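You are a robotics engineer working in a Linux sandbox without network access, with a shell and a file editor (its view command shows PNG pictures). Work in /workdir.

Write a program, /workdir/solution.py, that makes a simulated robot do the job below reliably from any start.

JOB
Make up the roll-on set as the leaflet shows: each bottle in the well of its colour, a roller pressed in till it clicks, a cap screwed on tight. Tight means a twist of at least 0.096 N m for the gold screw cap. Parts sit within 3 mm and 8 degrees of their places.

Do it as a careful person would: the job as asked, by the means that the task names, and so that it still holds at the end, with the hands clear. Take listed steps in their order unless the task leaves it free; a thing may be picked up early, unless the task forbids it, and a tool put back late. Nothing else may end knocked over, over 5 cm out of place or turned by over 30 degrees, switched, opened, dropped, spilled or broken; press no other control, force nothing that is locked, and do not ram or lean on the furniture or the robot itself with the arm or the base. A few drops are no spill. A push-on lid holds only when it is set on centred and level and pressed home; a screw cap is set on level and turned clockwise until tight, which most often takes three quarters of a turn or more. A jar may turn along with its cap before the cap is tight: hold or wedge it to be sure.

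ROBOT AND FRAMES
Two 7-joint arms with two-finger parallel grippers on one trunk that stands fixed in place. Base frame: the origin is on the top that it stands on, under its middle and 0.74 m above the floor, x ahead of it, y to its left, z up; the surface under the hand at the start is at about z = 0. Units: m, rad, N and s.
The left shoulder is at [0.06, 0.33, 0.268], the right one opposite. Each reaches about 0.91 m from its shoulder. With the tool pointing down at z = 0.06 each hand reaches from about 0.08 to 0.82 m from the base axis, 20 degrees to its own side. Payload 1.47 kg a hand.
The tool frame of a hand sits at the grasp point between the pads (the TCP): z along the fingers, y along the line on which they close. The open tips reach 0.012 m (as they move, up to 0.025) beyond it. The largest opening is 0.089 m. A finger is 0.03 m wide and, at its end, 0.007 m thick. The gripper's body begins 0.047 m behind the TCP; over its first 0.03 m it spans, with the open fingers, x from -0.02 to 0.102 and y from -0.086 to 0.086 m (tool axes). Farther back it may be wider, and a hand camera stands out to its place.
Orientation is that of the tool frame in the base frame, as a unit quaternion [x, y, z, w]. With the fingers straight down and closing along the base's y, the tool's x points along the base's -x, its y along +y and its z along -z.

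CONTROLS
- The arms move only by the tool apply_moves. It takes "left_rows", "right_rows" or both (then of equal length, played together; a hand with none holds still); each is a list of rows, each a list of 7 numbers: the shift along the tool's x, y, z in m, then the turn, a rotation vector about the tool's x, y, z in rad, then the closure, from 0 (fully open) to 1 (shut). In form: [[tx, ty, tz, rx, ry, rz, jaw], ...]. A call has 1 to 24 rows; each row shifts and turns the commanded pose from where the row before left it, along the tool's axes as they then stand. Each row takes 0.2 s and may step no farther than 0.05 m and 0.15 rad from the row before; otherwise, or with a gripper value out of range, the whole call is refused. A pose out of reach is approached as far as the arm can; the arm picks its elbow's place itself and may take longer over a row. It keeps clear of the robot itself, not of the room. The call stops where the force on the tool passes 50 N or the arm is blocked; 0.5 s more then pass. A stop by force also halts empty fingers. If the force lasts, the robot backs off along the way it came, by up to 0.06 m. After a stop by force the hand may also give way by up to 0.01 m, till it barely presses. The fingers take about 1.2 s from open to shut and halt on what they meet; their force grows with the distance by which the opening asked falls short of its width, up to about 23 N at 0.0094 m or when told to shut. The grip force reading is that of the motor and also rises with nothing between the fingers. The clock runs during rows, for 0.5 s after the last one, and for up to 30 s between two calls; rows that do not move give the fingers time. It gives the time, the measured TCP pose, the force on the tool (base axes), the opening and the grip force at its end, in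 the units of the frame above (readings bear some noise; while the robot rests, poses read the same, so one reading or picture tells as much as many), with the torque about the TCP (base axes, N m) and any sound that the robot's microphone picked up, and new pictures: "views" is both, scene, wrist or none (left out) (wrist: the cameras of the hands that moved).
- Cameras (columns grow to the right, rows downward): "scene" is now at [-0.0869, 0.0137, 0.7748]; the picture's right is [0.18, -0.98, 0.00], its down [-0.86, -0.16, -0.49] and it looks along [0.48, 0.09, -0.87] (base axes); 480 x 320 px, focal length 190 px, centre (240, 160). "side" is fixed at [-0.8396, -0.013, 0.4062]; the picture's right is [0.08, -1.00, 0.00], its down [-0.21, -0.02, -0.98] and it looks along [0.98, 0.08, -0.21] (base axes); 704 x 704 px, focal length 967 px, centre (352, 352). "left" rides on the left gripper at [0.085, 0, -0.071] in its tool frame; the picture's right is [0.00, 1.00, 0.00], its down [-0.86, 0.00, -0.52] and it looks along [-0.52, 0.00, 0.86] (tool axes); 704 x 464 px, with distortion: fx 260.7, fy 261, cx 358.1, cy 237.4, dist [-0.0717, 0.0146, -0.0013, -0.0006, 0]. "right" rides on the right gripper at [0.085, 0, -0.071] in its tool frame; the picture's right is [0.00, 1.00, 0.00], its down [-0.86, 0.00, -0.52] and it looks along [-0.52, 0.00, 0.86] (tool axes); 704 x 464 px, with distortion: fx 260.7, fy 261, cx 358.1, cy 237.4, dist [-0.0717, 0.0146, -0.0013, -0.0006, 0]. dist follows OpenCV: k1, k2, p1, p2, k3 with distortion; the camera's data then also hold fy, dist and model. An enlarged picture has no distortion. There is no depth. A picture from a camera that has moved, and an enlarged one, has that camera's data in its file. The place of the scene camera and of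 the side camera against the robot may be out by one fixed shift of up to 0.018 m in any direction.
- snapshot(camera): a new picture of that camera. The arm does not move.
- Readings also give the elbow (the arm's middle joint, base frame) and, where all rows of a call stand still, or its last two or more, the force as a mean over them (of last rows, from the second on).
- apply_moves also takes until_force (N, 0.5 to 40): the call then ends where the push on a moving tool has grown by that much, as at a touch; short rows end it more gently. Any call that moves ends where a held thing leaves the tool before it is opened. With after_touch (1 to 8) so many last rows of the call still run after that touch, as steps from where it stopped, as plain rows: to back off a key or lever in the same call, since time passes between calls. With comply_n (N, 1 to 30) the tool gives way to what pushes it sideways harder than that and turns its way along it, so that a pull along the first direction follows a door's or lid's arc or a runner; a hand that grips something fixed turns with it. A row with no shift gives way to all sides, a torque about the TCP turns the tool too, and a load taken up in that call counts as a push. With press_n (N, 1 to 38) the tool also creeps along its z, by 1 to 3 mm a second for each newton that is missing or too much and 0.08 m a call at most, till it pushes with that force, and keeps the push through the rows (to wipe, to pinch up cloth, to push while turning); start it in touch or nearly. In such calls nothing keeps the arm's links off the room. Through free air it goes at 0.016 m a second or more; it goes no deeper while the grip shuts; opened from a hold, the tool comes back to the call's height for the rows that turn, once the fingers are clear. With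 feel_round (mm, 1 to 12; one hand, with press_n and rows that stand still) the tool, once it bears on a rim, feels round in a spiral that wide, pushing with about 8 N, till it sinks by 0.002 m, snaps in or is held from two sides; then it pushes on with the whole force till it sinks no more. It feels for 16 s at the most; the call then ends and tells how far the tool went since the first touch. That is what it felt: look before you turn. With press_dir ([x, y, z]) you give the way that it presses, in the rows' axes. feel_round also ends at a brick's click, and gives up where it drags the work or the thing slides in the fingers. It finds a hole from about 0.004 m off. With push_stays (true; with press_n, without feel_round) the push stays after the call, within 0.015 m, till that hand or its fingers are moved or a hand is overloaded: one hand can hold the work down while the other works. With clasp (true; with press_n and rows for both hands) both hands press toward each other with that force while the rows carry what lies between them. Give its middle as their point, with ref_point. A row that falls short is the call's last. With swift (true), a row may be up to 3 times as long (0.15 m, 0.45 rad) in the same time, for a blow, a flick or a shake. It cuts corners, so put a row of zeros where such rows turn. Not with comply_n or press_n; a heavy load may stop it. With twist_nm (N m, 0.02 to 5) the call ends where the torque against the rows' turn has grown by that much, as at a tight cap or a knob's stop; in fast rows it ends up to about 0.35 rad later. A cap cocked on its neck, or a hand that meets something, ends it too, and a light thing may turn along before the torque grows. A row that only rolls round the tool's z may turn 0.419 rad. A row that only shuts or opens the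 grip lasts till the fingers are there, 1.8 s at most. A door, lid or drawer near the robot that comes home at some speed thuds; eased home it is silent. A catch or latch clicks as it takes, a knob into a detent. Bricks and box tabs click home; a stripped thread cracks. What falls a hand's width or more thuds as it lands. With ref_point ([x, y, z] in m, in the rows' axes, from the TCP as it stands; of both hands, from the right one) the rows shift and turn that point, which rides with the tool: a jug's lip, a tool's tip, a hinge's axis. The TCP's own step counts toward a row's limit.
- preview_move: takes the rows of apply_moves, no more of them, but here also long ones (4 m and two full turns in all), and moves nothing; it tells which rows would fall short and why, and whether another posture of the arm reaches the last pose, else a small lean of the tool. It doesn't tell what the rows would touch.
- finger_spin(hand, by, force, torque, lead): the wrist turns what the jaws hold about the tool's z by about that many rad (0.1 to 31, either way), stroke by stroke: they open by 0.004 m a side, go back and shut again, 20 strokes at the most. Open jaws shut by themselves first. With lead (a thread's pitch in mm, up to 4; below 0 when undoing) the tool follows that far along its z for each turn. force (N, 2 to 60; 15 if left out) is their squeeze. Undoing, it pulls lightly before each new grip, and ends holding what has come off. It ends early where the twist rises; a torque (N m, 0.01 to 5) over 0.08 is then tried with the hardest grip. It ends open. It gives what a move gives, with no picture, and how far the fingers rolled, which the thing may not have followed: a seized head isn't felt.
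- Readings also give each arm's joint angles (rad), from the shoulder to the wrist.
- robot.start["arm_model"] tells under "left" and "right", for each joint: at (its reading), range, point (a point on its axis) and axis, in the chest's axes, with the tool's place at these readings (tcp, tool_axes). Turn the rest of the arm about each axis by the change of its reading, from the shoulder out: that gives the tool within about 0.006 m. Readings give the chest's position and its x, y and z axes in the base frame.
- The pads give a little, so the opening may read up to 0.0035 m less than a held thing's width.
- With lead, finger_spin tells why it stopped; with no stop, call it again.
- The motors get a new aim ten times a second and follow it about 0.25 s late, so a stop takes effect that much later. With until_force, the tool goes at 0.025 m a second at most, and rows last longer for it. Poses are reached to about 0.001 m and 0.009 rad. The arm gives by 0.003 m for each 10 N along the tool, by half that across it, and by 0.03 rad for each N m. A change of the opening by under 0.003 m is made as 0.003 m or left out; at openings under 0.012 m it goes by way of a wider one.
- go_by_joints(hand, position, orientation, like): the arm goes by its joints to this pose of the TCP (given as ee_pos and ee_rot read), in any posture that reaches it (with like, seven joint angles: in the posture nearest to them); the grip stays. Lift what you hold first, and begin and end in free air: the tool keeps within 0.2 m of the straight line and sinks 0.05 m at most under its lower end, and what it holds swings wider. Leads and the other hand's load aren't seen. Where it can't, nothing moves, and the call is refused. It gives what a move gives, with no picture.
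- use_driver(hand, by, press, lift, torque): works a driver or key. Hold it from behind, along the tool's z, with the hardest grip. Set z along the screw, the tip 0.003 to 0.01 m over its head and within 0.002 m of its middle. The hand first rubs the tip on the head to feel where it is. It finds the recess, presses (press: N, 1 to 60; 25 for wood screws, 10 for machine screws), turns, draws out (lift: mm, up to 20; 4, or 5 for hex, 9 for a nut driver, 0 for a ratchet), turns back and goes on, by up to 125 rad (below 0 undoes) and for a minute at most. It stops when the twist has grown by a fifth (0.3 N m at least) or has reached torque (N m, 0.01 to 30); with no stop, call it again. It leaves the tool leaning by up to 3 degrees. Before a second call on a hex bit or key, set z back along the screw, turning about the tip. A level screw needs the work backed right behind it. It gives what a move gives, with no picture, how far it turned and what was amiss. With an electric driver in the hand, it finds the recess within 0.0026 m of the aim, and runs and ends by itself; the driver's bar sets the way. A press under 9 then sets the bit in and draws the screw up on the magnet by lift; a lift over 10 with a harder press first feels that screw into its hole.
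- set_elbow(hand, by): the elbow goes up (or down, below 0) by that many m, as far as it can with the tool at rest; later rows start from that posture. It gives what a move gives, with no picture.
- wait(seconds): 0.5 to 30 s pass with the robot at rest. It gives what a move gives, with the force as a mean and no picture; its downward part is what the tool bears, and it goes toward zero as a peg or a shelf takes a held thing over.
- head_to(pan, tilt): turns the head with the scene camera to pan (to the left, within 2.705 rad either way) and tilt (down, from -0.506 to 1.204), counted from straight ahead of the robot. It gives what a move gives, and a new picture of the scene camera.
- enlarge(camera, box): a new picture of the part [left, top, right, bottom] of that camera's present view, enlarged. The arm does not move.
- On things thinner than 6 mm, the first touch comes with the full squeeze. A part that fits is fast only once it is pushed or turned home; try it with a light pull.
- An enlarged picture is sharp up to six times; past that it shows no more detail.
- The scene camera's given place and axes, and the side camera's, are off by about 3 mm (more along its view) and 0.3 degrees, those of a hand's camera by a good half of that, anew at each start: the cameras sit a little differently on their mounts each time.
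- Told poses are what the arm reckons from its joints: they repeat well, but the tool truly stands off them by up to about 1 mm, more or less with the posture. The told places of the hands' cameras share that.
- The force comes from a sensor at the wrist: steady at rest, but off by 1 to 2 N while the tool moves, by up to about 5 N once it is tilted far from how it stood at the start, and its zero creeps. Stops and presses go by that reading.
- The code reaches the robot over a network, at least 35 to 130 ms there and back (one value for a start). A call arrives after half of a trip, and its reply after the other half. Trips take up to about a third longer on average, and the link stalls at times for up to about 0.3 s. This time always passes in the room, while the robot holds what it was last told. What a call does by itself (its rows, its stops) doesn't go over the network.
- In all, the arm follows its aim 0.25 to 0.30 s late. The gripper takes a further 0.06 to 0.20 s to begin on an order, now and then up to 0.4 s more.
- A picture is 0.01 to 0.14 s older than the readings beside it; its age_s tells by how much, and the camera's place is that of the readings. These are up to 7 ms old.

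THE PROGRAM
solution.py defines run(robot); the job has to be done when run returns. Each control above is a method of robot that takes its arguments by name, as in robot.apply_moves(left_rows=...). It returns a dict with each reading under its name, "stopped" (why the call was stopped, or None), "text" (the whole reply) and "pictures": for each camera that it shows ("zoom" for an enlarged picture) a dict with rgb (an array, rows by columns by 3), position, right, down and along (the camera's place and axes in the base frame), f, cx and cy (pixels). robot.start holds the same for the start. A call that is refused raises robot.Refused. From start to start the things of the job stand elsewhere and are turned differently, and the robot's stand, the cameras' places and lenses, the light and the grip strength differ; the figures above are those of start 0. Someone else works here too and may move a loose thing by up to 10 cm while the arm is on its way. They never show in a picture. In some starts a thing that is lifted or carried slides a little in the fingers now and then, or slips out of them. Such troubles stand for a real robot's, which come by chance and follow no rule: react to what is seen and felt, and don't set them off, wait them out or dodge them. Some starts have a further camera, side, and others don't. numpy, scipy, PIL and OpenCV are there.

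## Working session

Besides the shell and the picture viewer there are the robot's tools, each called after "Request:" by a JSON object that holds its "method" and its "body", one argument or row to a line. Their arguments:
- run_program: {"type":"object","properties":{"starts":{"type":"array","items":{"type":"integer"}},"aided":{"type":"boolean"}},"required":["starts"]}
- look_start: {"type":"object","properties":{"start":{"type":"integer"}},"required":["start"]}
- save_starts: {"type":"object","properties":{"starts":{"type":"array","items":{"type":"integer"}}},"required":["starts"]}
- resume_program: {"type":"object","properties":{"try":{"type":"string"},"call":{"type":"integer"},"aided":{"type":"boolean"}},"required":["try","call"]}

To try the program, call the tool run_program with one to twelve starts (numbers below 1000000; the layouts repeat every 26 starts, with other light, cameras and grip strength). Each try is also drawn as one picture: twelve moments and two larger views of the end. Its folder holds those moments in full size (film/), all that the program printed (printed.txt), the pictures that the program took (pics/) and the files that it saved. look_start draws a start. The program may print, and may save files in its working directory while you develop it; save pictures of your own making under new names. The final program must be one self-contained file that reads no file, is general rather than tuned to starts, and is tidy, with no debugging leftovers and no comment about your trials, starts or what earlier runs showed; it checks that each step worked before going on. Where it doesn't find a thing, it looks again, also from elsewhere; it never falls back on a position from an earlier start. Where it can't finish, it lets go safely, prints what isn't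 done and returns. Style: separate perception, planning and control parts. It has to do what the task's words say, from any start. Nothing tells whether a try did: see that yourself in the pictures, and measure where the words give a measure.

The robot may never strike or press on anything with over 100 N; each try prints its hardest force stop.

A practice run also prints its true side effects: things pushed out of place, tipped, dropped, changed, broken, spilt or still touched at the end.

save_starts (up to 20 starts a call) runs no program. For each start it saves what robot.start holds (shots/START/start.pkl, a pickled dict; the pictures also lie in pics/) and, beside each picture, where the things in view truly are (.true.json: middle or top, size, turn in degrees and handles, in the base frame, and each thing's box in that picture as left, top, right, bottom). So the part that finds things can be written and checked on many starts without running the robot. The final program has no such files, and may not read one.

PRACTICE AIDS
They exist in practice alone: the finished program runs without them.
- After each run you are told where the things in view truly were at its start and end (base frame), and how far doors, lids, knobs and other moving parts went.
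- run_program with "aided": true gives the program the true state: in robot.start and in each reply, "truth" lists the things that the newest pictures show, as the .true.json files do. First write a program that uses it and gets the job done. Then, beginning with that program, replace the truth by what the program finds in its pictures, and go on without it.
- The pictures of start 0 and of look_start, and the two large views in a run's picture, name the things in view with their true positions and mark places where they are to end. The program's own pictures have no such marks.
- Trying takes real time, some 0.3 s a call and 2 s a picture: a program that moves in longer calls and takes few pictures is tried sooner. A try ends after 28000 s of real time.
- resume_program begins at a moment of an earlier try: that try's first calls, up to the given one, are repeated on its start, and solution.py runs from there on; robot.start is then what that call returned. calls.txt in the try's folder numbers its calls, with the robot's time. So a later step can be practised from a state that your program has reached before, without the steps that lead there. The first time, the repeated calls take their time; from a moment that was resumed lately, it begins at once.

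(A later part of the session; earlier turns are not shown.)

```bash
cd /workdir; cat dev/src/50_plan.py
```

```text
OTHER = {"left": "right", "right": "left"}
FIT, PASS, SHIFT, PUSH, ROLL = "fit", "pass", "shift", "push", "roll"
LEAST_COSTS = {FIT: 0, PASS: 1, SHIFT: 4, PUSH: 6, ROLL: 6.5}
HOVER = 0.08
STANDOFF = 0.055
OPEN_PLACE = np.array([0.04, 0.15, 0])


@dataclass(eq=False)
class Grasps:
    """Holds on a part that share a use and a width; `tools` are the tool's poses in the part's frame.

    The use is to FIT the part from above, to PASS it to the other hand, or just to SHIFT it into the open.
    The open fingers have to clear `span`, and they shut to `width`.
    """
    use: str
    span: float
    width: float
    tools: np.ndarray
    costs: np.ndarray


def all_round(kind, use, span, width, holds):
    """Grasps from (tool, cost) pairs, repeated round the part's axis."""
    rolls = np.array([pose(rotation=turn(Z, roll * DEG)) for roll in range(0, 360, 15 if kind.round else 90)])
    tools, costs = map(np.array, zip(*holds))
    return Grasps(use, span, width, (rolls[:, None] @ tools).reshape(-1, 4, 4), np.tile(costs, len(rolls)) + LEAST_COSTS[use])


def pad_pose(pitch, tip, width):
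    """The tool's pose with the middle of its fingertips at `tip`; pitch 0 is from the top, 90 degrees from the side."""
    return pose(tip, turn(Y, pitch + np.pi)) @ pose((0, 0, -tip_reach(width)))


@functools.cache
def direct_grasps(kind):
    """Holds on the upper portion along the axis, and holds on the lower portion that leave the upper one free."""
    upper_width, lower_width, widest = kind.widths
    fitting = [(pad_pose(0, (kind.upper + short) * Z, upper_width), 100 * short)
               for short in np.array((0, 1.5, 3.5) if kind is ROLLERS else (0, 5)) * MM]
    pitches = {ROLLERS: (90, 180), CAPS: (90, 105, 165, 180), BOTTLES: (90, 105, 120, 135)}[kind]
    depths = {ROLLERS: (6, 4.5), CAPS: (8, 5), BOTTLES: (8, 3.5, -1)}[kind]
    passing = []
    for degrees, depth in itertools.product(pitches, depths):
        pitch = degrees * DEG
        corner = -depth * MM * (135 - degrees) / 45 if degrees < 150 else FINGER_HALF_WIDTH * (degrees - 120) / 60
        tip = corner + FINGER_HALF_WIDTH * np.cos(pitch), 0, kind.lower - FINGER_HALF_WIDTH * np.sin(pitch)
        cost = 0.08 * (depths[0] - depth) + 0.02 * min(degrees - 90, 180 - degrees)
        passing.append((pad_pose(pitch, tip, lower_width) @ pose(rotation=turn(Z, np.pi)), cost))
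    span = max(lower_width, widest - 3 * MM)
    return all_round(kind, FIT, upper_width, upper_width, fitting), all_round(kind, PASS, span, lower_width, passing)


@functools.cache
def shifting_grasps(kind):
    """Holds across the middle from any side, and holds from one flat end to the other."""
    middle, families = (-2.2 * MM if kind is ROLLERS else 0) * Z, []
    for endwise in (False,) if kind is ROLLERS else (False, True):
        width, holds = kind.length if endwise else kind.widths[2], []
        for pitch, flipped, depth, aside in itertools.product(
                (90,) if endwise else range(0, 181, 15), (False, True), (7, 5), (0, -4, 4, -8, 8, -11, 11)):
            tool = pose(middle, turn(X, endwise * 90 * DEG)) @ pad_pose(pitch * DEG, (0, 0, 0), width)
            cost = 0.1 * (7 - depth) + 0.006 * aside ** 2 + 0.6 * endwise
            holds.append((tool @ pose((aside * MM, 0, depth * MM), turn(Z, np.pi * flipped)), cost))
        families.append(all_round(kind, SHIFT, width, width, holds))
    return families


def backed_off(tool, distance):
    return tool @ pose((0, 0, -distance))


def short_of(tool):
    """Where a taking hand waits: back and to one side, so that its camera sees the part from two ways as it comes."""
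    return tool @ pose((-0.025, 0, -STANDOFF))


@dataclass(eq=False)
class Pick:
    """A plan to take up a part, or to push or roll it by a `shove` of the tool; `hold` is the tool's pose in the part's frame.

    The arm goes by its joints to `posture`, where the tool is `back` short of the hold, and slides on from there.
    """
    part: Part
    use: str
    hold: np.ndarray
    width: float
    opening: float
    cost: float
    shove: np.ndarray = field(default_factory=lambda: np.zeros(3))
    side: str = None
    posture: np.ndarray = None
    back: float = HOVER

    @property
    def tool(self):
        return self.part.pose @ self.hold


def roomy(tools, costs, bodies, hand, also=np.zeros((0, 4))):
    """The indices and costs of the best tool poses for which a hand has room, also on its way in."""
    leans = np.arccos(np.clip(-tools[:, 2, 2], -1, 1))
    sweep = np.vstack([hand - (0, 0, back, 0) for back in (0, 0.012, 0.035, HOVER)] + [also])
    sweep[:, 3] += 0.03 * np.maximum(-sweep[:, 2], 0)
    kept = np.flatnonzero(leans < 50 * DEG)
    for spheres, most in ((hand[hand[:, 2] > hand[:, 2].max() - 3 * MM], 400), (hand, 150), (sweep, 40)):
        gaps = gaps_to(bodies, placed(tools[kept], spheres), spheres[:, 3], horizon=0.004)
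        totals = costs[kept] + 2 * leans[kept] ** 2 + 0.5 * np.maximum(3 - gaps / MM, 0)
        order = [i for i in np.argsort(totals) if gaps[i] > 1.2 * MM][:most]
        kept, totals = kept[order], totals[order]
    return zip(kept, totals)


def clear_picks(part, grasps, bodies):
    """The picks among these grasps for which the hand has room as it comes in open and then shuts."""
    tools, shut, picks = part.pose @ grasps.tools, hand_spheres(grasps.width, fine=True), []
    for slack, cramped in ((0.012, 0), (0.007, 0.4), (0.004, 1.2)):
        opening = min(grasps.span + slack, FULL_OPENING)
        picks += [Pick(part, grasps.use, grasps.tools[i], grasps.width, opening, cost)
                  for i, cost in roomy(tools, grasps.costs + cramped, bodies, hand_spheres(opening, fine=True), shut)]
    return picks


# Rings of points that mark out the room which a hand needs over a place.
FUNNEL = np.array([radius * heading(angle) + height * Z for angle in np.arange(16) * np.pi / 8 for radius, height in
                   np.array([(15, 4), (28, 4), (41, 4), (54, 4), (60, 40), (90, 90), (130, 140)]) * MM])


def crowding(bodies, places):
    """The share of the hand's room over each place that things take up."""
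    points = (places[:, None] + FUNNEL).reshape(-1, 1, 3)
    return (gaps_to(bodies, points, 0) < 2 * MM).reshape(len(places), -1).mean(1)


def pushing_tools(part, way):
    """Tool poses, with their costs, for shut fingertips that stand behind a part, flat or edgewise to its way."""
    heights, across = to_world(part.pose, part.solid.corners)[:, 2], np.cross(Z, way)
    height = min(np.ptp(heights), 0.028)
    rear = -(part.solid.corners @ (way @ part.pose[:3, :3])).min()
    tips = fingers(0).corners
    leans = [turn(way, lean * DEG) for lean in (0, 20, -20, 35, -35, 47, -47)] + [turn(across, lean * DEG) for lean in (25, -25)]
    for lean, facing in itertools.product(leans, (across, -across, way, -way)):
        rotation, edgewise = lean @ frame(-Z, facing), abs(facing @ way)
        depths = tips @ rotation[2]
        lowest = rotation @ tips[depths < depths.min() + MM].mean(0)
        for level, behind, aside in itertools.product((0.3, 0.5, 0.75), (4, 7, 10, 13), (0, 5, -5, 10, -10)):
            tip = part.centre * (1, 1, 0) + (heights.min() + level * height) * Z + aside * MM * across
            tip -= (rear + (behind + 6 * edgewise) * MM) * way
            yield pose(tip - lowest, rotation), 15 * (level - 0.35) ** 2 + 0.005 * (1 + 3 * edgewise) * aside ** 2 + 0.5 * edgewise


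def rolling_tools(part, way):
    """Tool poses, with their costs, for shut fingertips that stand just over a lying part."""
    corners = to_world(part.pose, part.solid.corners)
    top = corners[corners[:, 2] > corners[:, 2].max() - 0.3 * MM].mean(0)
    for facing, ahead in itertools.product((way, -way), (-4, 0, 5)):
        yield pose(top + (tip_reach(0) + 2 * MM) * Z + ahead * MM * way, frame(-Z, facing)), 0.05 * (ahead + 4)


def ways_out(part, bodies, open_place, ways, shortest, longest):
    """The best free shift of a part along each way, with its cost, those toward the most room first."""
    corners, runs, shifts = to_world(part.pose, part.solid.corners), np.arange(0, longest + MM, 0.005), []
    foot = np.r_[part.centre[:2], corners[:, 2].min()]
    for way in ways:
        gaps = gaps_to(bodies, corners[corners[:, 2] > foot[2] + 3 * MM] + runs[:, None, None] * way, 0)
        free = np.cumprod(gaps > min(gaps[0], 1.5 * MM) - 0.5 * MM) > 0
        ends = foot + np.outer(runs[free & (runs > shortest - MM)], way)
        if len(ends):
            costs = 10 * crowding(bodies, ends) + 6 * (norm(ends - open_place) - norm(foot - open_place)) + 5 * norm(ends - foot)
            shifts.append((costs.min(), ends[costs.argmin()] - foot))
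    return sorted(shifts, key=lambda pair: pair[0])


def clear_shoves(part, use, bodies, open_place):
    """Ways to push a part toward where there is more room, or to roll it there: the fingers then go twice as far."""
    ways, hand, picks = list(map(heading, np.arange(24) * 15 * DEG)), hand_spheres(0, fine=True), []
    if use == PUSH:
        tools_for, shoves = pushing_tools, ways_out(part, bodies, open_place, ways, 0.025, 0.08)[:12]
    else:
        ways = [way for way in ways if part.kind.round and abs(part.axis[2]) < 0.5 and abs(way @ part.axis) < 0.35]
        tools_for, shoves = rolling_tools, [(cost, 2 * shift) for cost, shift in ways_out(part, bodies, open_place, ways, 0.015, 0.015)]
    for cost, shove in shoves:
        tools, costs = map(np.array, zip(*tools_for(part, unit(shove))))
        for i, total in roomy(tools, costs + LEAST_COSTS[use] + cost, bodies + [part], hand):
            track = np.array([shifted(tools[i], share * shove) for share in np.linspace(0, 1, 7)])
            if gaps_to(bodies, placed(track, hand), hand[:, 3]).min() > 1.2 * MM:
                picks.append(Pick(part, use, inverse(part.pose) @ tools[i], 0, 0, total, shove))
    return picks


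class Planner:
    """Chooses holds, postures and places for the two arms in a scene."""

    def __init__(self, arms, scene):
        self.arms, self.scene = arms, scene
        self.meetings = {}

    def space(self, side, spheres=None, other=None):
        """The room for one arm; without `other`, the other arm is taken to make way."""
        if other is None:
            other = self.arms[OTHER[side]].shoulder[None], Arm.LINK_RADII[:1] + ARM_BERTH
        spheres = hand_spheres(0.04) if spheres is None else spheres
        return Space(self.arms[side], spheres, self.scene.bodies(), self.scene.robot_bodies, other)

    def picks(self, part, use):
        bodies = self.scene.bodies(but=part) + [arm.guard for arm in self.arms.values()]
        if use in (PUSH, ROLL):
            return clear_shoves(part, use, bodies, to_world(self.scene.board, OPEN_PLACE))
        families = shifting_grasps(part.kind) if use == SHIFT else direct_grasps(part.kind)
        return [pick for grasps in families if grasps.use == use for pick in clear_picks(part, grasps, bodies)]

    def pick(self, parts, postures, shunned=(), uses=tuple(LEAST_COSTS)):
        """The best way to get at one of these parts, or None; ways like the shunned picks cost more."""
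        best, least = None, np.inf
        for use in uses:
            picks = [pick for part in parts if least > LEAST_COSTS[use] + 0.8 for pick in self.picks(part, use)]
            for pick, side in itertools.product(sorted(picks, key=lambda pick: pick.cost)[:300], postures):
                cost = pick.cost + sum(3 * likeness(pick.tool, other.tool) for other in shunned if (other.side, other.use) == (side, use))
                for back, detour in ((HOVER, 0), (2 * HOVER, 0.8)):
                    if cost + detour + 0.3 < least:
                        posture, effort = self.space(side, hand_spheres(pick.opening)).best_posture(
                            backed_off(pick.tool, back), postures[side], then=[pick.tool, shifted(pick.tool, pick.shove)])
                        if cost + detour + 0.4 * effort < least and self.berth(side, posture, postures) is not None:
                            least = cost + detour + 0.4 * effort
                            best = replace(pick, cost=least, side=side, posture=posture, back=back)
        return best

    def meeting_tools(self, load):
        """Poses for the giving tool such that both tools lean alike, with a cost for each place."""
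        axis = load[:3, 2]
        pitch = angle_between(Z, -axis)
        places = itertools.product((0.2, 0.27, 0.34, 0.41), (-0.12, -0.04, 0.04, 0.12, 0.2, 0.28), (0.11, 0.15, 0.2, 0.27, 0.34))
        for place, way, skew in itertools.product(places, np.arange(0, 360, 30) * DEG, (0, -20 * DEG, 20 * DEG)):
            along = np.sin(pitch / 2 + skew) * heading(way) - np.cos(pitch / 2 + skew) * Z
            rotation = frame(along, -Z)
            over_stand = FURNITURE["stand"].distance(to_local(self.scene.board, np.array([place]) * (1, 1, 0)))[0] < 0.03
            yield pose(place - rotation @ load[:3, 3], rotation), 8 * place[2] + abs(skew) + 0.7 * over_stand

    def ranked_meetings(self, giver, load, kind):
        """Meeting places with their costs, in the order of their ease for both arms; it is kept for like holds."""
        key = giver, round(angle_between(Z, load[:3, 2]) / (15 * DEG))
        if key not in self.meetings:
            toward, ranked = unit(self.arms[OTHER[giver]].shoulder - self.arms[giver].shoulder), []
            for tool, cost in self.meeting_tools(load):
                if unit(tool[:3, 2] * (1, 1, 0)) @ toward > 0.4:
                    tools = tool, taking_tools(tool, tool @ load, kind)[0]
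                    for side, goal in zip((giver, OTHER[giver]), tools):
                        cost += awkwardness(self.arms[side].postures(goal, 0.2)).min(initial=np.inf)
                    ranked.append((cost, tool))
            self.meetings[key] = sorted((pair for pair in ranked if np.isfinite(pair[0])), key=lambda pair: pair[0])
        return self.meetings[key]

    def meetings_for(self, giver, load, postures):
        """Costs, postures of the giver, and postures of the taker short of the part, for passing on a held part."""
        taker, kind = OTHER[giver], load.kind
        giving = np.vstack([hand_spheres(kind.widths[1] + 0.012), cover(load)])
        taking, space = hand_spheres(kind.widths[2] + 0.012), self.space(giver, giving)
        for cost, tool in self.ranked_meetings(giver, load.pose, kind)[:300]:
            if gaps_to(space.bodies, placed(tool[None], giving), giving[:, 3])[0] < 0.02:
                continue
            give, effort = space.best_posture(tool, postures[giver], 0.02, then=[backed_off(tool, STANDOFF)])
            if give is None:
                continue
            other = self.space(taker, taking, space.occupied(give, ARM_BERTH))
            retreat = self.arms[giver].follow(give, backed_off(tool, STANDOFF))
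            for goal in taking_tools(tool, tool @ load.pose, kind):
                take, other_effort = other.best_posture(short_of(goal), postures[taker], 0.02, then=[goal])
                if take is None or not hands_clear(tool, giving, goal, taking):
                    continue
                gaps = (other.gaps(take)[0], self.space(giver, giving, other.occupied(take, ARM_BERTH)).gaps(retreat)[0],
                        self.space(taker, taking).gaps(self.arms[taker].follow(take, goal), sliding=True)[0] - 0.008)
                if min(gaps) > 0.008:
                    yield cost + 0.3 * (effort + other_effort) + 30 * np.maximum(0.045 - np.array(gaps), 0).sum(), give, take

    def meetings_by_ease(self, giver, load, postures):
        found = itertools.islice(self.meetings_for(giver, load, postures), 16)
        return [meeting[1:] for meeting in sorted(found, key=lambda meeting: meeting[0])]

    def parks(self, side):
        """Postures in which an arm waits high above the table."""
        arm, space = self.arms[side], self.space(side, hand_spheres(FULL_OPENING))
        outward = np.sign(arm.shoulder[1])
        for degrees, radius in itertools.product((-10, 10, -30, 50, 100), (0.3, 0.26)):
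            way = heading(outward * degrees * DEG)
            postures = arm.postures(pose(arm.shoulder * (1, 1, 0) + radius * way + 0.33 * Z, frame(-Z, -way)))
            for posture in postures[np.argsort(awkwardness(postures))[:1]]:
                if space.gaps(posture)[0] > 0.025:
                    yield posture

    def berth(self, side, posture, postures):
        """A posture for the other arm, its present one if that will do, that leaves room for this one's."""
        other = OTHER[side]
        centres, radii = self.space(side, hand_spheres(FULL_OPENING)).occupied(posture)
        for berth in itertools.chain([postures[other]], self.parks(other)):
            if gaps_between(centres[None], radii, *self.space(other, hand_spheres(FULL_OPENING)).occupied(berth))[0] > 0.03 + ARM_BERTH:
                return berth
        return None

    def reach(self, side, tools, start, spheres=None, back=HOVER):
        """Of several tool poses, the easiest to come down to, and the posture `back` short of it."""
        space, options = self.space(side, spheres), []
        for tool, cost in tools:
            posture, effort = space.best_posture(backed_off(tool, back), start, then=[tool])
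            if posture is not None and space.gaps(posture)[0] > 0.01:
                options.append((cost + effort, tool, posture))
        return min(options, key=lambda option: option[0])[1:] if options else (None, None)

    def open_places(self):
        """Places on the table in front of the board where a part can be laid, the roomiest and most central first."""
        offsets = np.array(list(itertools.product(np.arange(-0.2, 0.25, 0.02), np.arange(-0.02, 0.1, 0.02), [0.0])))
        places = to_world(self.scene.board, OPEN_PLACE + offsets)
        return places[np.argsort(crowding(self.scene.bodies(), places) + 0.05 * norm(offsets))]


def resting_pose(part, place):
    """The pose in which a part rests at a place, turned as little as may be from its present one."""
    rest = min(part.kind.rests, key=lambda rest: abs(rest - angle_between(part.axis, Z)))
    axis = np.cos(rest) * Z + np.sin(rest) * unit(part.axis * (1, 1, 0))
    rotation = turn(unit(np.cross(part.axis, axis)), angle_between(part.axis, axis)) @ part.pose[:3, :3]
    return pose(place + resting_height(part.kind, rotation) * Z, rotation)


def yawed(at, angle):
    return pose(at[:3, 3], turn(Z, angle) @ at[:3, :3])


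def likeness(a, b):
    return np.exp(-(norm(a[:3, 3] - b[:3, 3]) / 0.03) ** 2 - (norm(rotation_between(a, b)) / 0.6) ** 2)


def taking_tools(giving_tool, held, kind):
    """The two poses in which the other hand takes a part's upper portion, closing across the giver's fingers."""
    reach = to_local(held, to_world(giving_tool, fingers(kind.widths[1]).corners))
    top = reach[norm(reach[:, :2]) < 0.035, 2].max()
    tip = held @ pose((0, 0, max(kind.upper, top + 3 * MM) + tip_reach(kind.widths[0])))
    return [pose(tip[:3, 3], frame(-tip[:3, 2], sign * giving_tool[:3, 1])) for sign in (1, -1)]


def hands_clear(tool, spheres, other_tool, other_spheres):
    """Whether two hands keep apart, leaving aside their fingertips, which interlace."""
    bulk, other_bulk = (hand[hand[:, 2] < -0.03] for hand in (spheres, other_spheres))
    return gaps_between(placed(tool[None], bulk), bulk[:, 3], placed(other_tool[None], other_bulk)[0], other_bulk[:, 3])[0] > 0.008
```

```bash
cd /workdir; cat dev/src/60_control.py
```

```text
# ======================================================================================
# CONTROL
# ======================================================================================

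class Trouble(Exception):
    """A step did not work out."""


class NoWay(Trouble):
    """An arm found no clear way to a posture."""


class Hand:
    """One arm with its gripper and its camera. `load` is the part it holds, in the tool frame."""

    def __init__(self, robot, side):
        self.robot, self.side = robot, side
        self.arm = Arm(robot.start["arm_model"][side], np.array(robot.start["chest position"]))
        self.lens = robot.start["pictures"][side]
        self.camera = Camera()
        self.read(robot.start)
        self.aim, self.asked_opening = self.pose, FULL_OPENING
        self.load, self.load_width = None, 0.0

    def read(self, reply):
        self.pose = pose(reply[f"{self.side}_ee_pos"], Rotation.from_quat(reply[f"{self.side}_ee_rot"]).as_matrix())
        self.posture = np.array(reply[f"{self.side}_joint angles"])
        self.opening = reply[f"{self.side}_opening"]
        self.force = np.array(reply[f"{self.side}_ft_force"])
        self.moment = np.array(reply[f"{self.side}_moment"])
        return reply

    def settle(self, reply, aim=None):
        """Keep track of the commanded pose and of the load; after a stop or a push, only the measured pose is known."""
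        astray = aim is None or reply["stopped"] or norm(aim[:3, 3] - self.pose[:3, 3]) > 1.2 * MM \
            or norm(rotation_between(aim, self.pose)) > 0.012
        self.aim = self.pose if astray else aim
        if self.load is not None and not self.holds(self.load_width):
            lost, self.load = self.load, None
            raise Trouble(f"the {lost.name} left the {self.side} hand")
        return reply

    def rest(self):
        self.settle(self.read(self.robot.wait(seconds=1)))

    def go(self, posture, tool=None, halvings=2):
        """Turn the joints evenly to a posture, in halves if need be; tell whether the arm got there."""
        tool = self.arm.tool(posture) if tool is None else tool
        try:
            reply = self.read(self.robot.go_by_joints(
                hand=self.side, position=tool[:3, 3].tolist(), like=posture.tolist(),
                orientation=Rotation.from_matrix(tool[:3, :3]).as_quat().tolist()))
        except self.robot.Refused:
            return halvings and self.go((self.posture + posture) / 2, None, halvings - 1) and self.go(posture, tool, halvings - 1)
        if self.settle(reply, tool)["stopped"]:
            raise Trouble(f"the {self.side} arm was stopped: {reply['stopped']}")
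        return np.abs(self.posture - posture).max() < 0.5

    def spheres(self):
        hand = hand_spheres(self.opening)
        return hand if self.load is None else np.vstack([hand, cover(self.load)])

    def fingers(self):
        return Body("fingers", fingers(self.opening), self.pose)

    def held(self):
        """The part in the hand, in the base frame."""
        return Part(self.load.colour, self.pose @ self.load.pose)

    def holds(self, width):
        return width - 0.005 < self.opening < width + 0.009

    def height_over(self, goal):
        return self.pose[2, 3] - goal[2, 3]

    def rows(self, goal, step):
        turning = rotation_between(self.aim, goal)
        shift = goal[:3, 3] - self.aim[:3, 3]
        count = int(min(24, max(norm(shift) / step, norm(turning) / 0.12) + 1))
        stages = [between(self.aim, goal, i / count) for i in range(count)]
        return [[*(shift / count @ stage[:3, :3]), *(turning / count), self.closure] for stage in stages]

    @property
    def closure(self):
        return float(np.clip(1 - self.asked_opening / FULL_OPENING, 0, 1))

    def play(self, rows, **options):
        rows = np.array(rows, float).tolist()
        return self.read(self.robot.apply_moves(**{f"{self.side}_rows": rows}, **options))

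    def slide(self, goal, step=0.025, **options):
        """Move the tool straight to a pose, and tell whether it got there without a stop."""
        return not self.settle(self.play(self.rows(goal, step), **options), goal)["stopped"]

    def come_to(self, goal):
        """Move the tool to a pose with a light touch, and tell whether it got there."""
        self.slide(goal, until_force=4)
        return norm(self.pose[:3, 3] - goal[:3, 3]) < 2.5 * MM

    def press(self, force, rows):
        """Creep straight down, or push with this force, giving way to the sides; tell whether something snapped."""
        reply = self.settle(self.play([[0, 0, 0, 0, 0, 0, self.closure]] * rows, press_n=force, comply_n=1,
                                      press_dir=(-self.pose[2, :3]).tolist()))
        return any(sound in line for line in reply["text"].splitlines() if "heard" in line for sound in ("snap", "click"))

    def wipe(self, shift):
        """Move the tool slowly sideways while it presses lightly on what is under it."""
        self.settle(self.play(self.rows(shifted(self.aim, shift), 0.002), press_n=2, until_force=6))

    def sink(self, force, floor=-np.inf):
        """Push straight down until the tool sinks no more or is under the height `floor`."""
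        for _ in range(4):
            before = self.pose[2, 3]
            self.press(force, 14)
            if self.pose[2, 3] < floor or before - self.pose[2, 3] < 1.5 * MM:
                return

    def spin(self, angle, torque):
        """Turn what stands between the fingers along its thread, and return by how much."""
        reply = self.settle(self.read(self.robot.finger_spin(
            hand=self.side, by=angle, torque=torque, lead=float(np.sign(angle)) * THREAD_PITCH / MM)))
        self.asked_opening = self.opening
        return abs(reply["fingers rolled"])

    def twist(self, torque):
        """Roll the shut tool on by small steps, and tell whether it comes to exert this torque."""
        before = self.moment
        for _ in range(8):
            self.slide(self.aim @ pose(rotation=turn(Z, 0.04)))
            if abs((self.moment - before) @ self.pose[:3, 2]) > torque:
                return True
        return False

    def touch_down(self, goal, step=0.025):
        """Move the tool toward a pose until it touches something, and ease off."""
        if not self.slide(goal, step, until_force=3):
            self.slide(shifted(self.aim, 0.8 * MM * Z))

    def grip(self, opening):
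        self.asked_opening = opening
        self.play([[0, 0, 0, 0, 0, 0, self.closure]])

    def grasp(self, load, width):
        """Shut the fingers on a part, and tell whether they met it."""
        self.grip(0)
        if self.holds(width):
            self.load, self.load_width = load, self.opening
        return self.load is not None

    def release(self, slack=0.012):
        self.load = None
        self.grip(min(self.opening + slack, FULL_OPENING))

    def look(self):
        return View(self.robot.snapshot(camera=self.side)["pictures"][self.side], self.camera)

    def zoom(self, point, radius):
        """An enlarged picture of the ball about a point."""
        local = to_local(self.pose @ CAMERA_MOUNT, point)
        lens, (height, width) = self.lens, self.lens["rgb"].shape[:2]
        plane = local[:2] / max(local[2], 0.01)
        squared = min(plane @ plane, 3.0)
        pixel = (lens["cx"], lens["cy"]) + lens["f"] * plane * (1 + lens["dist"][0] * squared + lens["dist"][1] * squared ** 2)
        half = np.clip(lens["f"] * radius * np.sqrt(1 + squared) / max(local[2], 0.01) / height, 1 / 12, 0.49)
        half = half * np.array([width, height])
        pixel = np.clip(pixel, half, (width, height) - half)
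        box = np.r_[pixel - half, pixel + half].round().astype(int).tolist()
        return View(self.robot.enlarge(camera=self.side, box=box)["pictures"]["zoom"], self.camera)


class Arms:
    """Moves the two arms through the room, clear of things and of each other."""

    def __init__(self, robot, hands, planner):
        self.robot, self.hands, self.planner = robot, hands, planner
        self.seeds = itertools.count()

    def postures(self):
        return {side: hand.posture for side, hand in self.hands.items()}

    def other(self, hand):
        return self.hands[OTHER[hand.side]]

    def room(self, hand):
        other = self.other(hand)
        occupied = self.planner.space(other.side, other.spheres()).occupied(other.posture, ARM_BERTH)
        return self.planner.space(hand.side, hand.spheres(), occupied)

    def travel(self, hand, posture, tool=None):
        """Take a hand to a posture while the other one stays where it is; after a refusal, by a wider way."""
        for margin in (0.018, 0.033, 0.048):
            path = self.room(hand).path(hand.posture, posture, margin, next(self.seeds))
            if path and all(hand.go(waypoint) for waypoint in path[:-1]) and hand.go(posture, tool):
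                return
        raise NoWay(f"there is no clear way for the {hand.side} arm")

    def bring(self, hand, posture, tool=None):
        """Take a hand to a posture, once the other one has made way."""
        other = self.other(hand)
        berth = self.planner.berth(hand.side, posture, self.postures())
        try:
            if berth is not None and berth is not other.posture:
                self.travel(other, berth)
            self.travel(hand, posture, tool)
        except NoWay:
            self.park(hand)
            self.park(other, [] if berth is None else [berth])
            self.travel(hand, posture, tool)

    def park(self, hand, preferred=()):
        """Take a hand high above the table, if there is a way."""
        for posture in [*preferred, *self.planner.parks(hand.side)][:4]:
            if np.abs(posture - hand.posture).max() < 0.2:
                return
            if self.room(hand).gaps(posture)[0] > 0.02:
                with contextlib.suppress(NoWay):
                    return self.travel(hand, posture)

    def turn_head_from(self, place):
        """Turn the head so that the plate under its mast shows its narrow side to a place."""
        mast, bearing = self.planner.scene.mast, np.arctan2(place[1], place[0])
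        if abs(heading(bearing) @ mast.pose[:3, 0]) > 0.35:
            for hand in self.hands.values():
                self.park(hand)
            pan = bearing - np.copysign(np.pi / 2, bearing)
            reply = self.robot.head_to(pan=float(pan), tilt=self.robot.start["head pan, tilt"][1])
            mast.pose = pose(rotation=turn(Z, reply["head pan, tilt"][0]))
```

```bash
cd /workdir; cat dev/src/70_job.py
```

```text
# ======================================================================================
# JOB
# ======================================================================================

class Surveyor:
    """Looks the table over with the hands' cameras and keeps the scene up to date."""

    LOOKOUTS = (("left", 0.3, 0.18), ("right", 0.3, -0.12), ("left", 0.45, 0.25), ("right", 0.42, -0.02))
    STATIONS = ((0.2, 0.045, 1), (-0.18, 0.045, 1), (0.17, -0.05, -1), (-0.15, -0.05, -1))
    SPARE_STATIONS = ((0.32, 0.2, 1), (-0.03, 0.12, 1), (-0.3, -0.1, -1), (0.36, -0.1, -1), (0, 0, -1), (0.1, 0.12, -1))

    def __init__(self, arms, planner, scene):
        self.arms, self.planner, self.scene = arms, planner, scene

    def find_board(self):
        for side, x, y in self.LOOKOUTS:
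            hand = self.arms.hands[side]
            _, posture = self.planner.reach(side, [(pose((x, y, 0.34), frame(-Z, -X)), 0)], hand.posture, back=0)
            if posture is None:
                continue
            self.arms.bring(hand, posture)
            view = hand.look()
            found = find_stand(view)
            if found:
                self.scene.board, self.scene.wells = refine_stand([view], *found).pose, found[1]
                return
        raise Trouble("the stand was not found")

    def visit(self, u, v, facing, hands=None):
        """Bring a hand to a station over the board, and return it; each hand has its own end of the board."""
        board = self.scene.board
        tool = board @ pose((u, v, 0.32), frame(-Z, facing * Y))
        for hand in hands or sorted(self.arms.hands.values(), key=lambda hand: -u * to_local(board, hand.arm.shoulder)[0]):
            _, posture = self.planner.reach(hand.side, [(tool, 0)], hand.posture, back=0)
            if posture is not None:
                self.arms.bring(hand, posture)
                return hand
        return None

    def calibrate(self, hand):
        """Learn the camera's white from the marble, and its place from the fingertips; return a view."""
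        for station in sorted(self.STATIONS, key=lambda station: (-station[2], station[0] * hand.arm.shoulder[1] < 0)):
            if self.visit(*station, hands=[hand]):
                hand.camera.white = white_of(hand.look(), self.scene.board)
                offset, share = camera_offset(hand.zoom(hand.pose[:3, 3], 0.055), hand.opening)
                if share > 0.35:
                    hand.camera.offset = offset
                    return hand.look()
        raise Trouble(f"the {hand.side} camera could not be calibrated")

    def first_survey(self):
        self.find_board()
        self.take_stock([self.calibrate(hand) for hand in self.arms.hands.values()])

    def second_survey(self):
        """Find everything anew, as it may have been moved."""
        for _ in range(2):
            views = [hand.look() for hand in (self.visit(*station) for station in self.STATIONS[:2]) if hand]
            for view in views:
                view.screens = self.scene.fitted()
            if views and refine_stand(views, self.scene.board, self.scene.wells).share > 0.5:
                return self.take_stock(views)
            self.find_board()
        raise Trouble("the stand is not seen clearly")

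    def take_stock(self, views):
        """Place the board and the leaflet by views from in front of them, then find all loose parts."""
        self.scene.board = refine_stand(views, self.scene.board, self.scene.wells).pose
        self.scene.leaflet = find_leaflet(views, self.scene.board) or self.scene.leaflet
        self.survey(list(KIND_OF_COLOUR))

    def survey(self, colours, stations=STATIONS):
        """Find the loose parts of these colours anew."""
        scene, taken, places = self.scene, [], []
        others = [part for part in scene.loose if part.colour not in colours]
        known = scene.known() + others
        for u, v, facing in stations:
            hand = self.visit(u, v, facing)
            if hand is None:
                continue
            wide, zooms, centres = hand.look(), [], []
            fresh = [wide.on_level(pixel, 0.02) for colour in colours for pixel in spots(wide, colour, scene.board, known)]
            places = fresh + places
            for place in places:
                near = abs(to_local(scene.board, place)[0] - 1.5 * u) < 0.3 or stations is not self.STATIONS
                if near and wide.shows(wide.project(place), 8) and all(norm(place - centre) > 0.022 for centre in centres):
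                    centres.append(place)
                    zooms.append(hand.zoom(place, 0.055))
            taken.append((wide, zooms))
        scene.loose = others + find_parts(colours, taken, scene.board, known)

    def loose(self, colour):
        """The loose parts of a colour; where none is known, look again, also from elsewhere."""
        for stations in (None, self.STATIONS, self.SPARE_STATIONS):
            if stations:
                self.survey([colour], stations)
            parts = [part for part in self.scene.loose if part.colour == colour]
            if parts:
                return parts
        raise Trouble(f"no {colour} {KIND_OF_COLOUR[colour].name} was found")

    def look_again(self, missing):
        """Look for a part that a close view did not show; if it then seems to be there after all, from more places."""
        self.survey([missing.colour])
        if any(norm(part.centre - missing.centre) < 0.005 for part in self.scene.loose):
            self.survey([missing.colour], self.STATIONS + self.SPARE_STATIONS)

    def forget(self, colour):
        self.scene.loose = [part for part in self.scene.loose if part.colour != colour]


class Handler:
    """Takes parts up and turns them, by passing them on, laying them down or pushing them, until they can be fitted."""

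    def __init__(self, arms, planner, scene, surveyor):
        self.arms, self.planner, self.scene, self.surveyor = arms, planner, scene, surveyor
        self.failed_picks = []

    def fetch(self, colour):
        """Return a hand that holds a part of this colour from the top."""
        for _ in range(10):
            self.empty_hands()
            pick = self.choose(colour)
            hand = self.arms.hands[pick.side]
            try:
                self.approach(hand, pick)
            except NoWay:
                self.failed_picks.append(pick)
                continue
            pick = self.confirmed(hand, pick)
            if pick and pick.use in (PUSH, ROLL):
                self.shove(hand, pick)
            elif pick:
                self.take_up(hand, pick)
                if pick.use != SHIFT:
                    return hand if pick.use == FIT else self.pass_on(hand)
        raise Trouble(f"no {colour} {KIND_OF_COLOUR[colour].name} could be taken up")

    def choose(self, colour):
        parts = self.surveyor.loose(colour)
        pick = self.planner.pick(parts, self.arms.postures(), self.failed_picks)
        nearest = pick.part if pick else min(parts, key=lambda part: norm(part.centre))
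        if norm(nearest.centre) < 0.14 and (pick is None or pick.cost > 3):
            self.arms.turn_head_from(nearest.centre)
            pick = self.planner.pick(parts, self.arms.postures(), self.failed_picks)
        if pick is None:
            raise Trouble(f"there is no room to take up the {nearest.name}")
        return pick

    def approach(self, hand, pick):
        hand.grip(pick.opening)
        self.arms.bring(hand, pick.posture, backed_off(pick.tool, pick.back))
        if pick.back > HOVER:
            hand.slide(backed_off(pick.tool, HOVER))

    def confirmed(self, hand, pick):
        """The pick as a close look corrects it; None if the part is gone or lies the other way round."""
        view = hand.zoom(pick.part.centre, 0.75 * pick.part.kind.length + 0.005)
        view.screens = [hand.fingers(), *self.scene.bodies(but=pick.part)]
        view.backdrops = self.scene.backdrops(pick.part.colour)
        part = refit(pick.part, view)
        if part is None:
            self.retreat(hand, pick)
            self.failed_picks.append(pick)
            self.surveyor.look_again(pick.part)
            return None
        righted = right_way_round(part, [view], doubt=0.12) if pick.use in (FIT, PASS) else part
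        self.scene.loose[self.scene.loose.index(pick.part)] = righted
        if righted is not part:
            self.retreat(hand, pick)
            return None
        return replace(pick, part=part)

    def retreat(self, hand, pick, step=0.025):
        hand.slide(backed_off(pick.tool, pick.back), step)

    def seize(self, hand, pick):
        """Come in and shut the fingers; tell whether they hold the part."""
        hand.slide(backed_off(pick.tool, 0.05))
        if hand.come_to(pick.tool) and hand.grasp(Part(pick.part.colour, inverse(pick.hold)), pick.width):
            return True
        hand.grip(pick.opening)
        self.retreat(hand, pick)
        return False

    def take_up(self, hand, pick):
        if not self.seize(hand, pick):
            self.failed_picks.append(pick)
            raise Trouble(f"the {hand.side} hand missed the {pick.part.name}")
        self.scene.loose.remove(pick.part)
        self.retreat(hand, pick, step=0.012)

    def grope(self, part):
        """Feel for a part that may sit at this pose unseen; return the hand that then holds it there, or None."""
        self.empty_hands()
        pick = self.planner.pick([part], self.arms.postures(), uses=[FIT])
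        if pick is None:
            return None
        hand = self.arms.hands[pick.side]
        self.approach(hand, pick)
        return hand if self.seize(hand, pick) else None

    def shove(self, hand, pick):
        """Push or roll a part slowly out of a cramped place."""
        self.failed_picks.append(pick)
        if pick.use == PUSH:
            hand.slide(backed_off(pick.tool, 0.04))
            hand.touch_down(pick.tool)
            hand.slide(shifted(hand.aim, pick.shove), step=0.002, until_force=5)
        else:
            hand.slide(backed_off(pick.tool, 0.02))
            hand.slide(backed_off(pick.tool, -0.006), step=0.002, until_force=2)
            hand.wipe(pick.shove)
        hand.slide(backed_off(shifted(hand.aim, -0.003 * unit(pick.shove)), pick.back))
        hand.grip(0.04)
        self.surveyor.forget(pick.part.colour)

    def meet(self, giver, taker):
        """Bring the two hands together for a pass."""
        for give, take in self.planner.meetings_by_ease(giver.side, giver.load, self.arms.postures())[:4]:
            with contextlib.suppress(NoWay):
                self.arms.bring(giver, give)
                return self.arms.travel(taker, take)
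        raise Trouble(f"there is no place to pass the {giver.load.name} on")

    def pass_on(self, giver):
        """Pass the held part to the other hand, which takes it from the top; return that hand."""
        taker, kind = self.arms.other(giver), giver.load.kind
        taker.grip(kind.widths[2] + 0.010)
        self.meet(giver, taker)
        part, views = giver.held(), []
        for _ in range(2):
            views.append(taker.zoom(part.centre, 0.6 * kind.length + 0.008))
            views[-1].screens = [giver.fingers(), taker.fingers()]
            part = fit_held(giver.held(), giver.pose, views, spread((2.5, 1.5, 2.5), (1, 6, 1)))
            tool = min(taking_tools(giver.pose, part.pose, kind), key=lambda tool: norm(rotation_between(taker.pose, tool)))
            taker.slide(backed_off(tool, kind.length / 2 - kind.upper + 0.008))
        if not (taker.come_to(tool) and taker.grasp(Part(part.colour, inverse(tool) @ part.pose), kind.widths[0])):
            taker.grip(kind.widths[2] + 0.010)
            taker.slide(backed_off(tool, STANDOFF))
            raise Trouble(f"the {taker.side} hand did not get the {part.name}")
        giver.release(kind.widths[2] + 0.010 - giver.opening)
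        giver.slide(backed_off(giver.aim, STANDOFF))
        self.arms.park(giver)
        return taker

    def empty_hands(self):
        for hand in self.arms.hands.values():
            if hand.load is not None:
                self.lay_down(hand)

    def lay_down(self, hand):
        """Lay the held part down gently where there is room round it."""
        load = hand.load
        hanging = Part(load.colour, pose(rotation=frame(-Z, -X)) @ load.pose)
        for place in self.planner.open_places()[:24:2]:
            tools = [(yawed(resting_pose(hanging, place), yaw * DEG) @ inverse(load.pose), 0) for yaw in range(0, 360, 45)]
            tool, posture = self.planner.reach(hand.side, tools, hand.posture, hand.spheres())
            if tool is not None:
                with contextlib.suppress(NoWay):
                    self.arms.bring(hand, posture, backed_off(tool, HOVER))
                    break
        else:
            raise Trouble(f"there is no room to lay the {load.name} down")
        hand.slide(shifted(tool, 0.035 * Z))
        hand.touch_down(shifted(tool, -0.004 * Z), step=0.002)
        hand.release(0.014)
        hand.slide(backed_off(hand.aim, HOVER))
        self.surveyor.forget(load.colour)
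```

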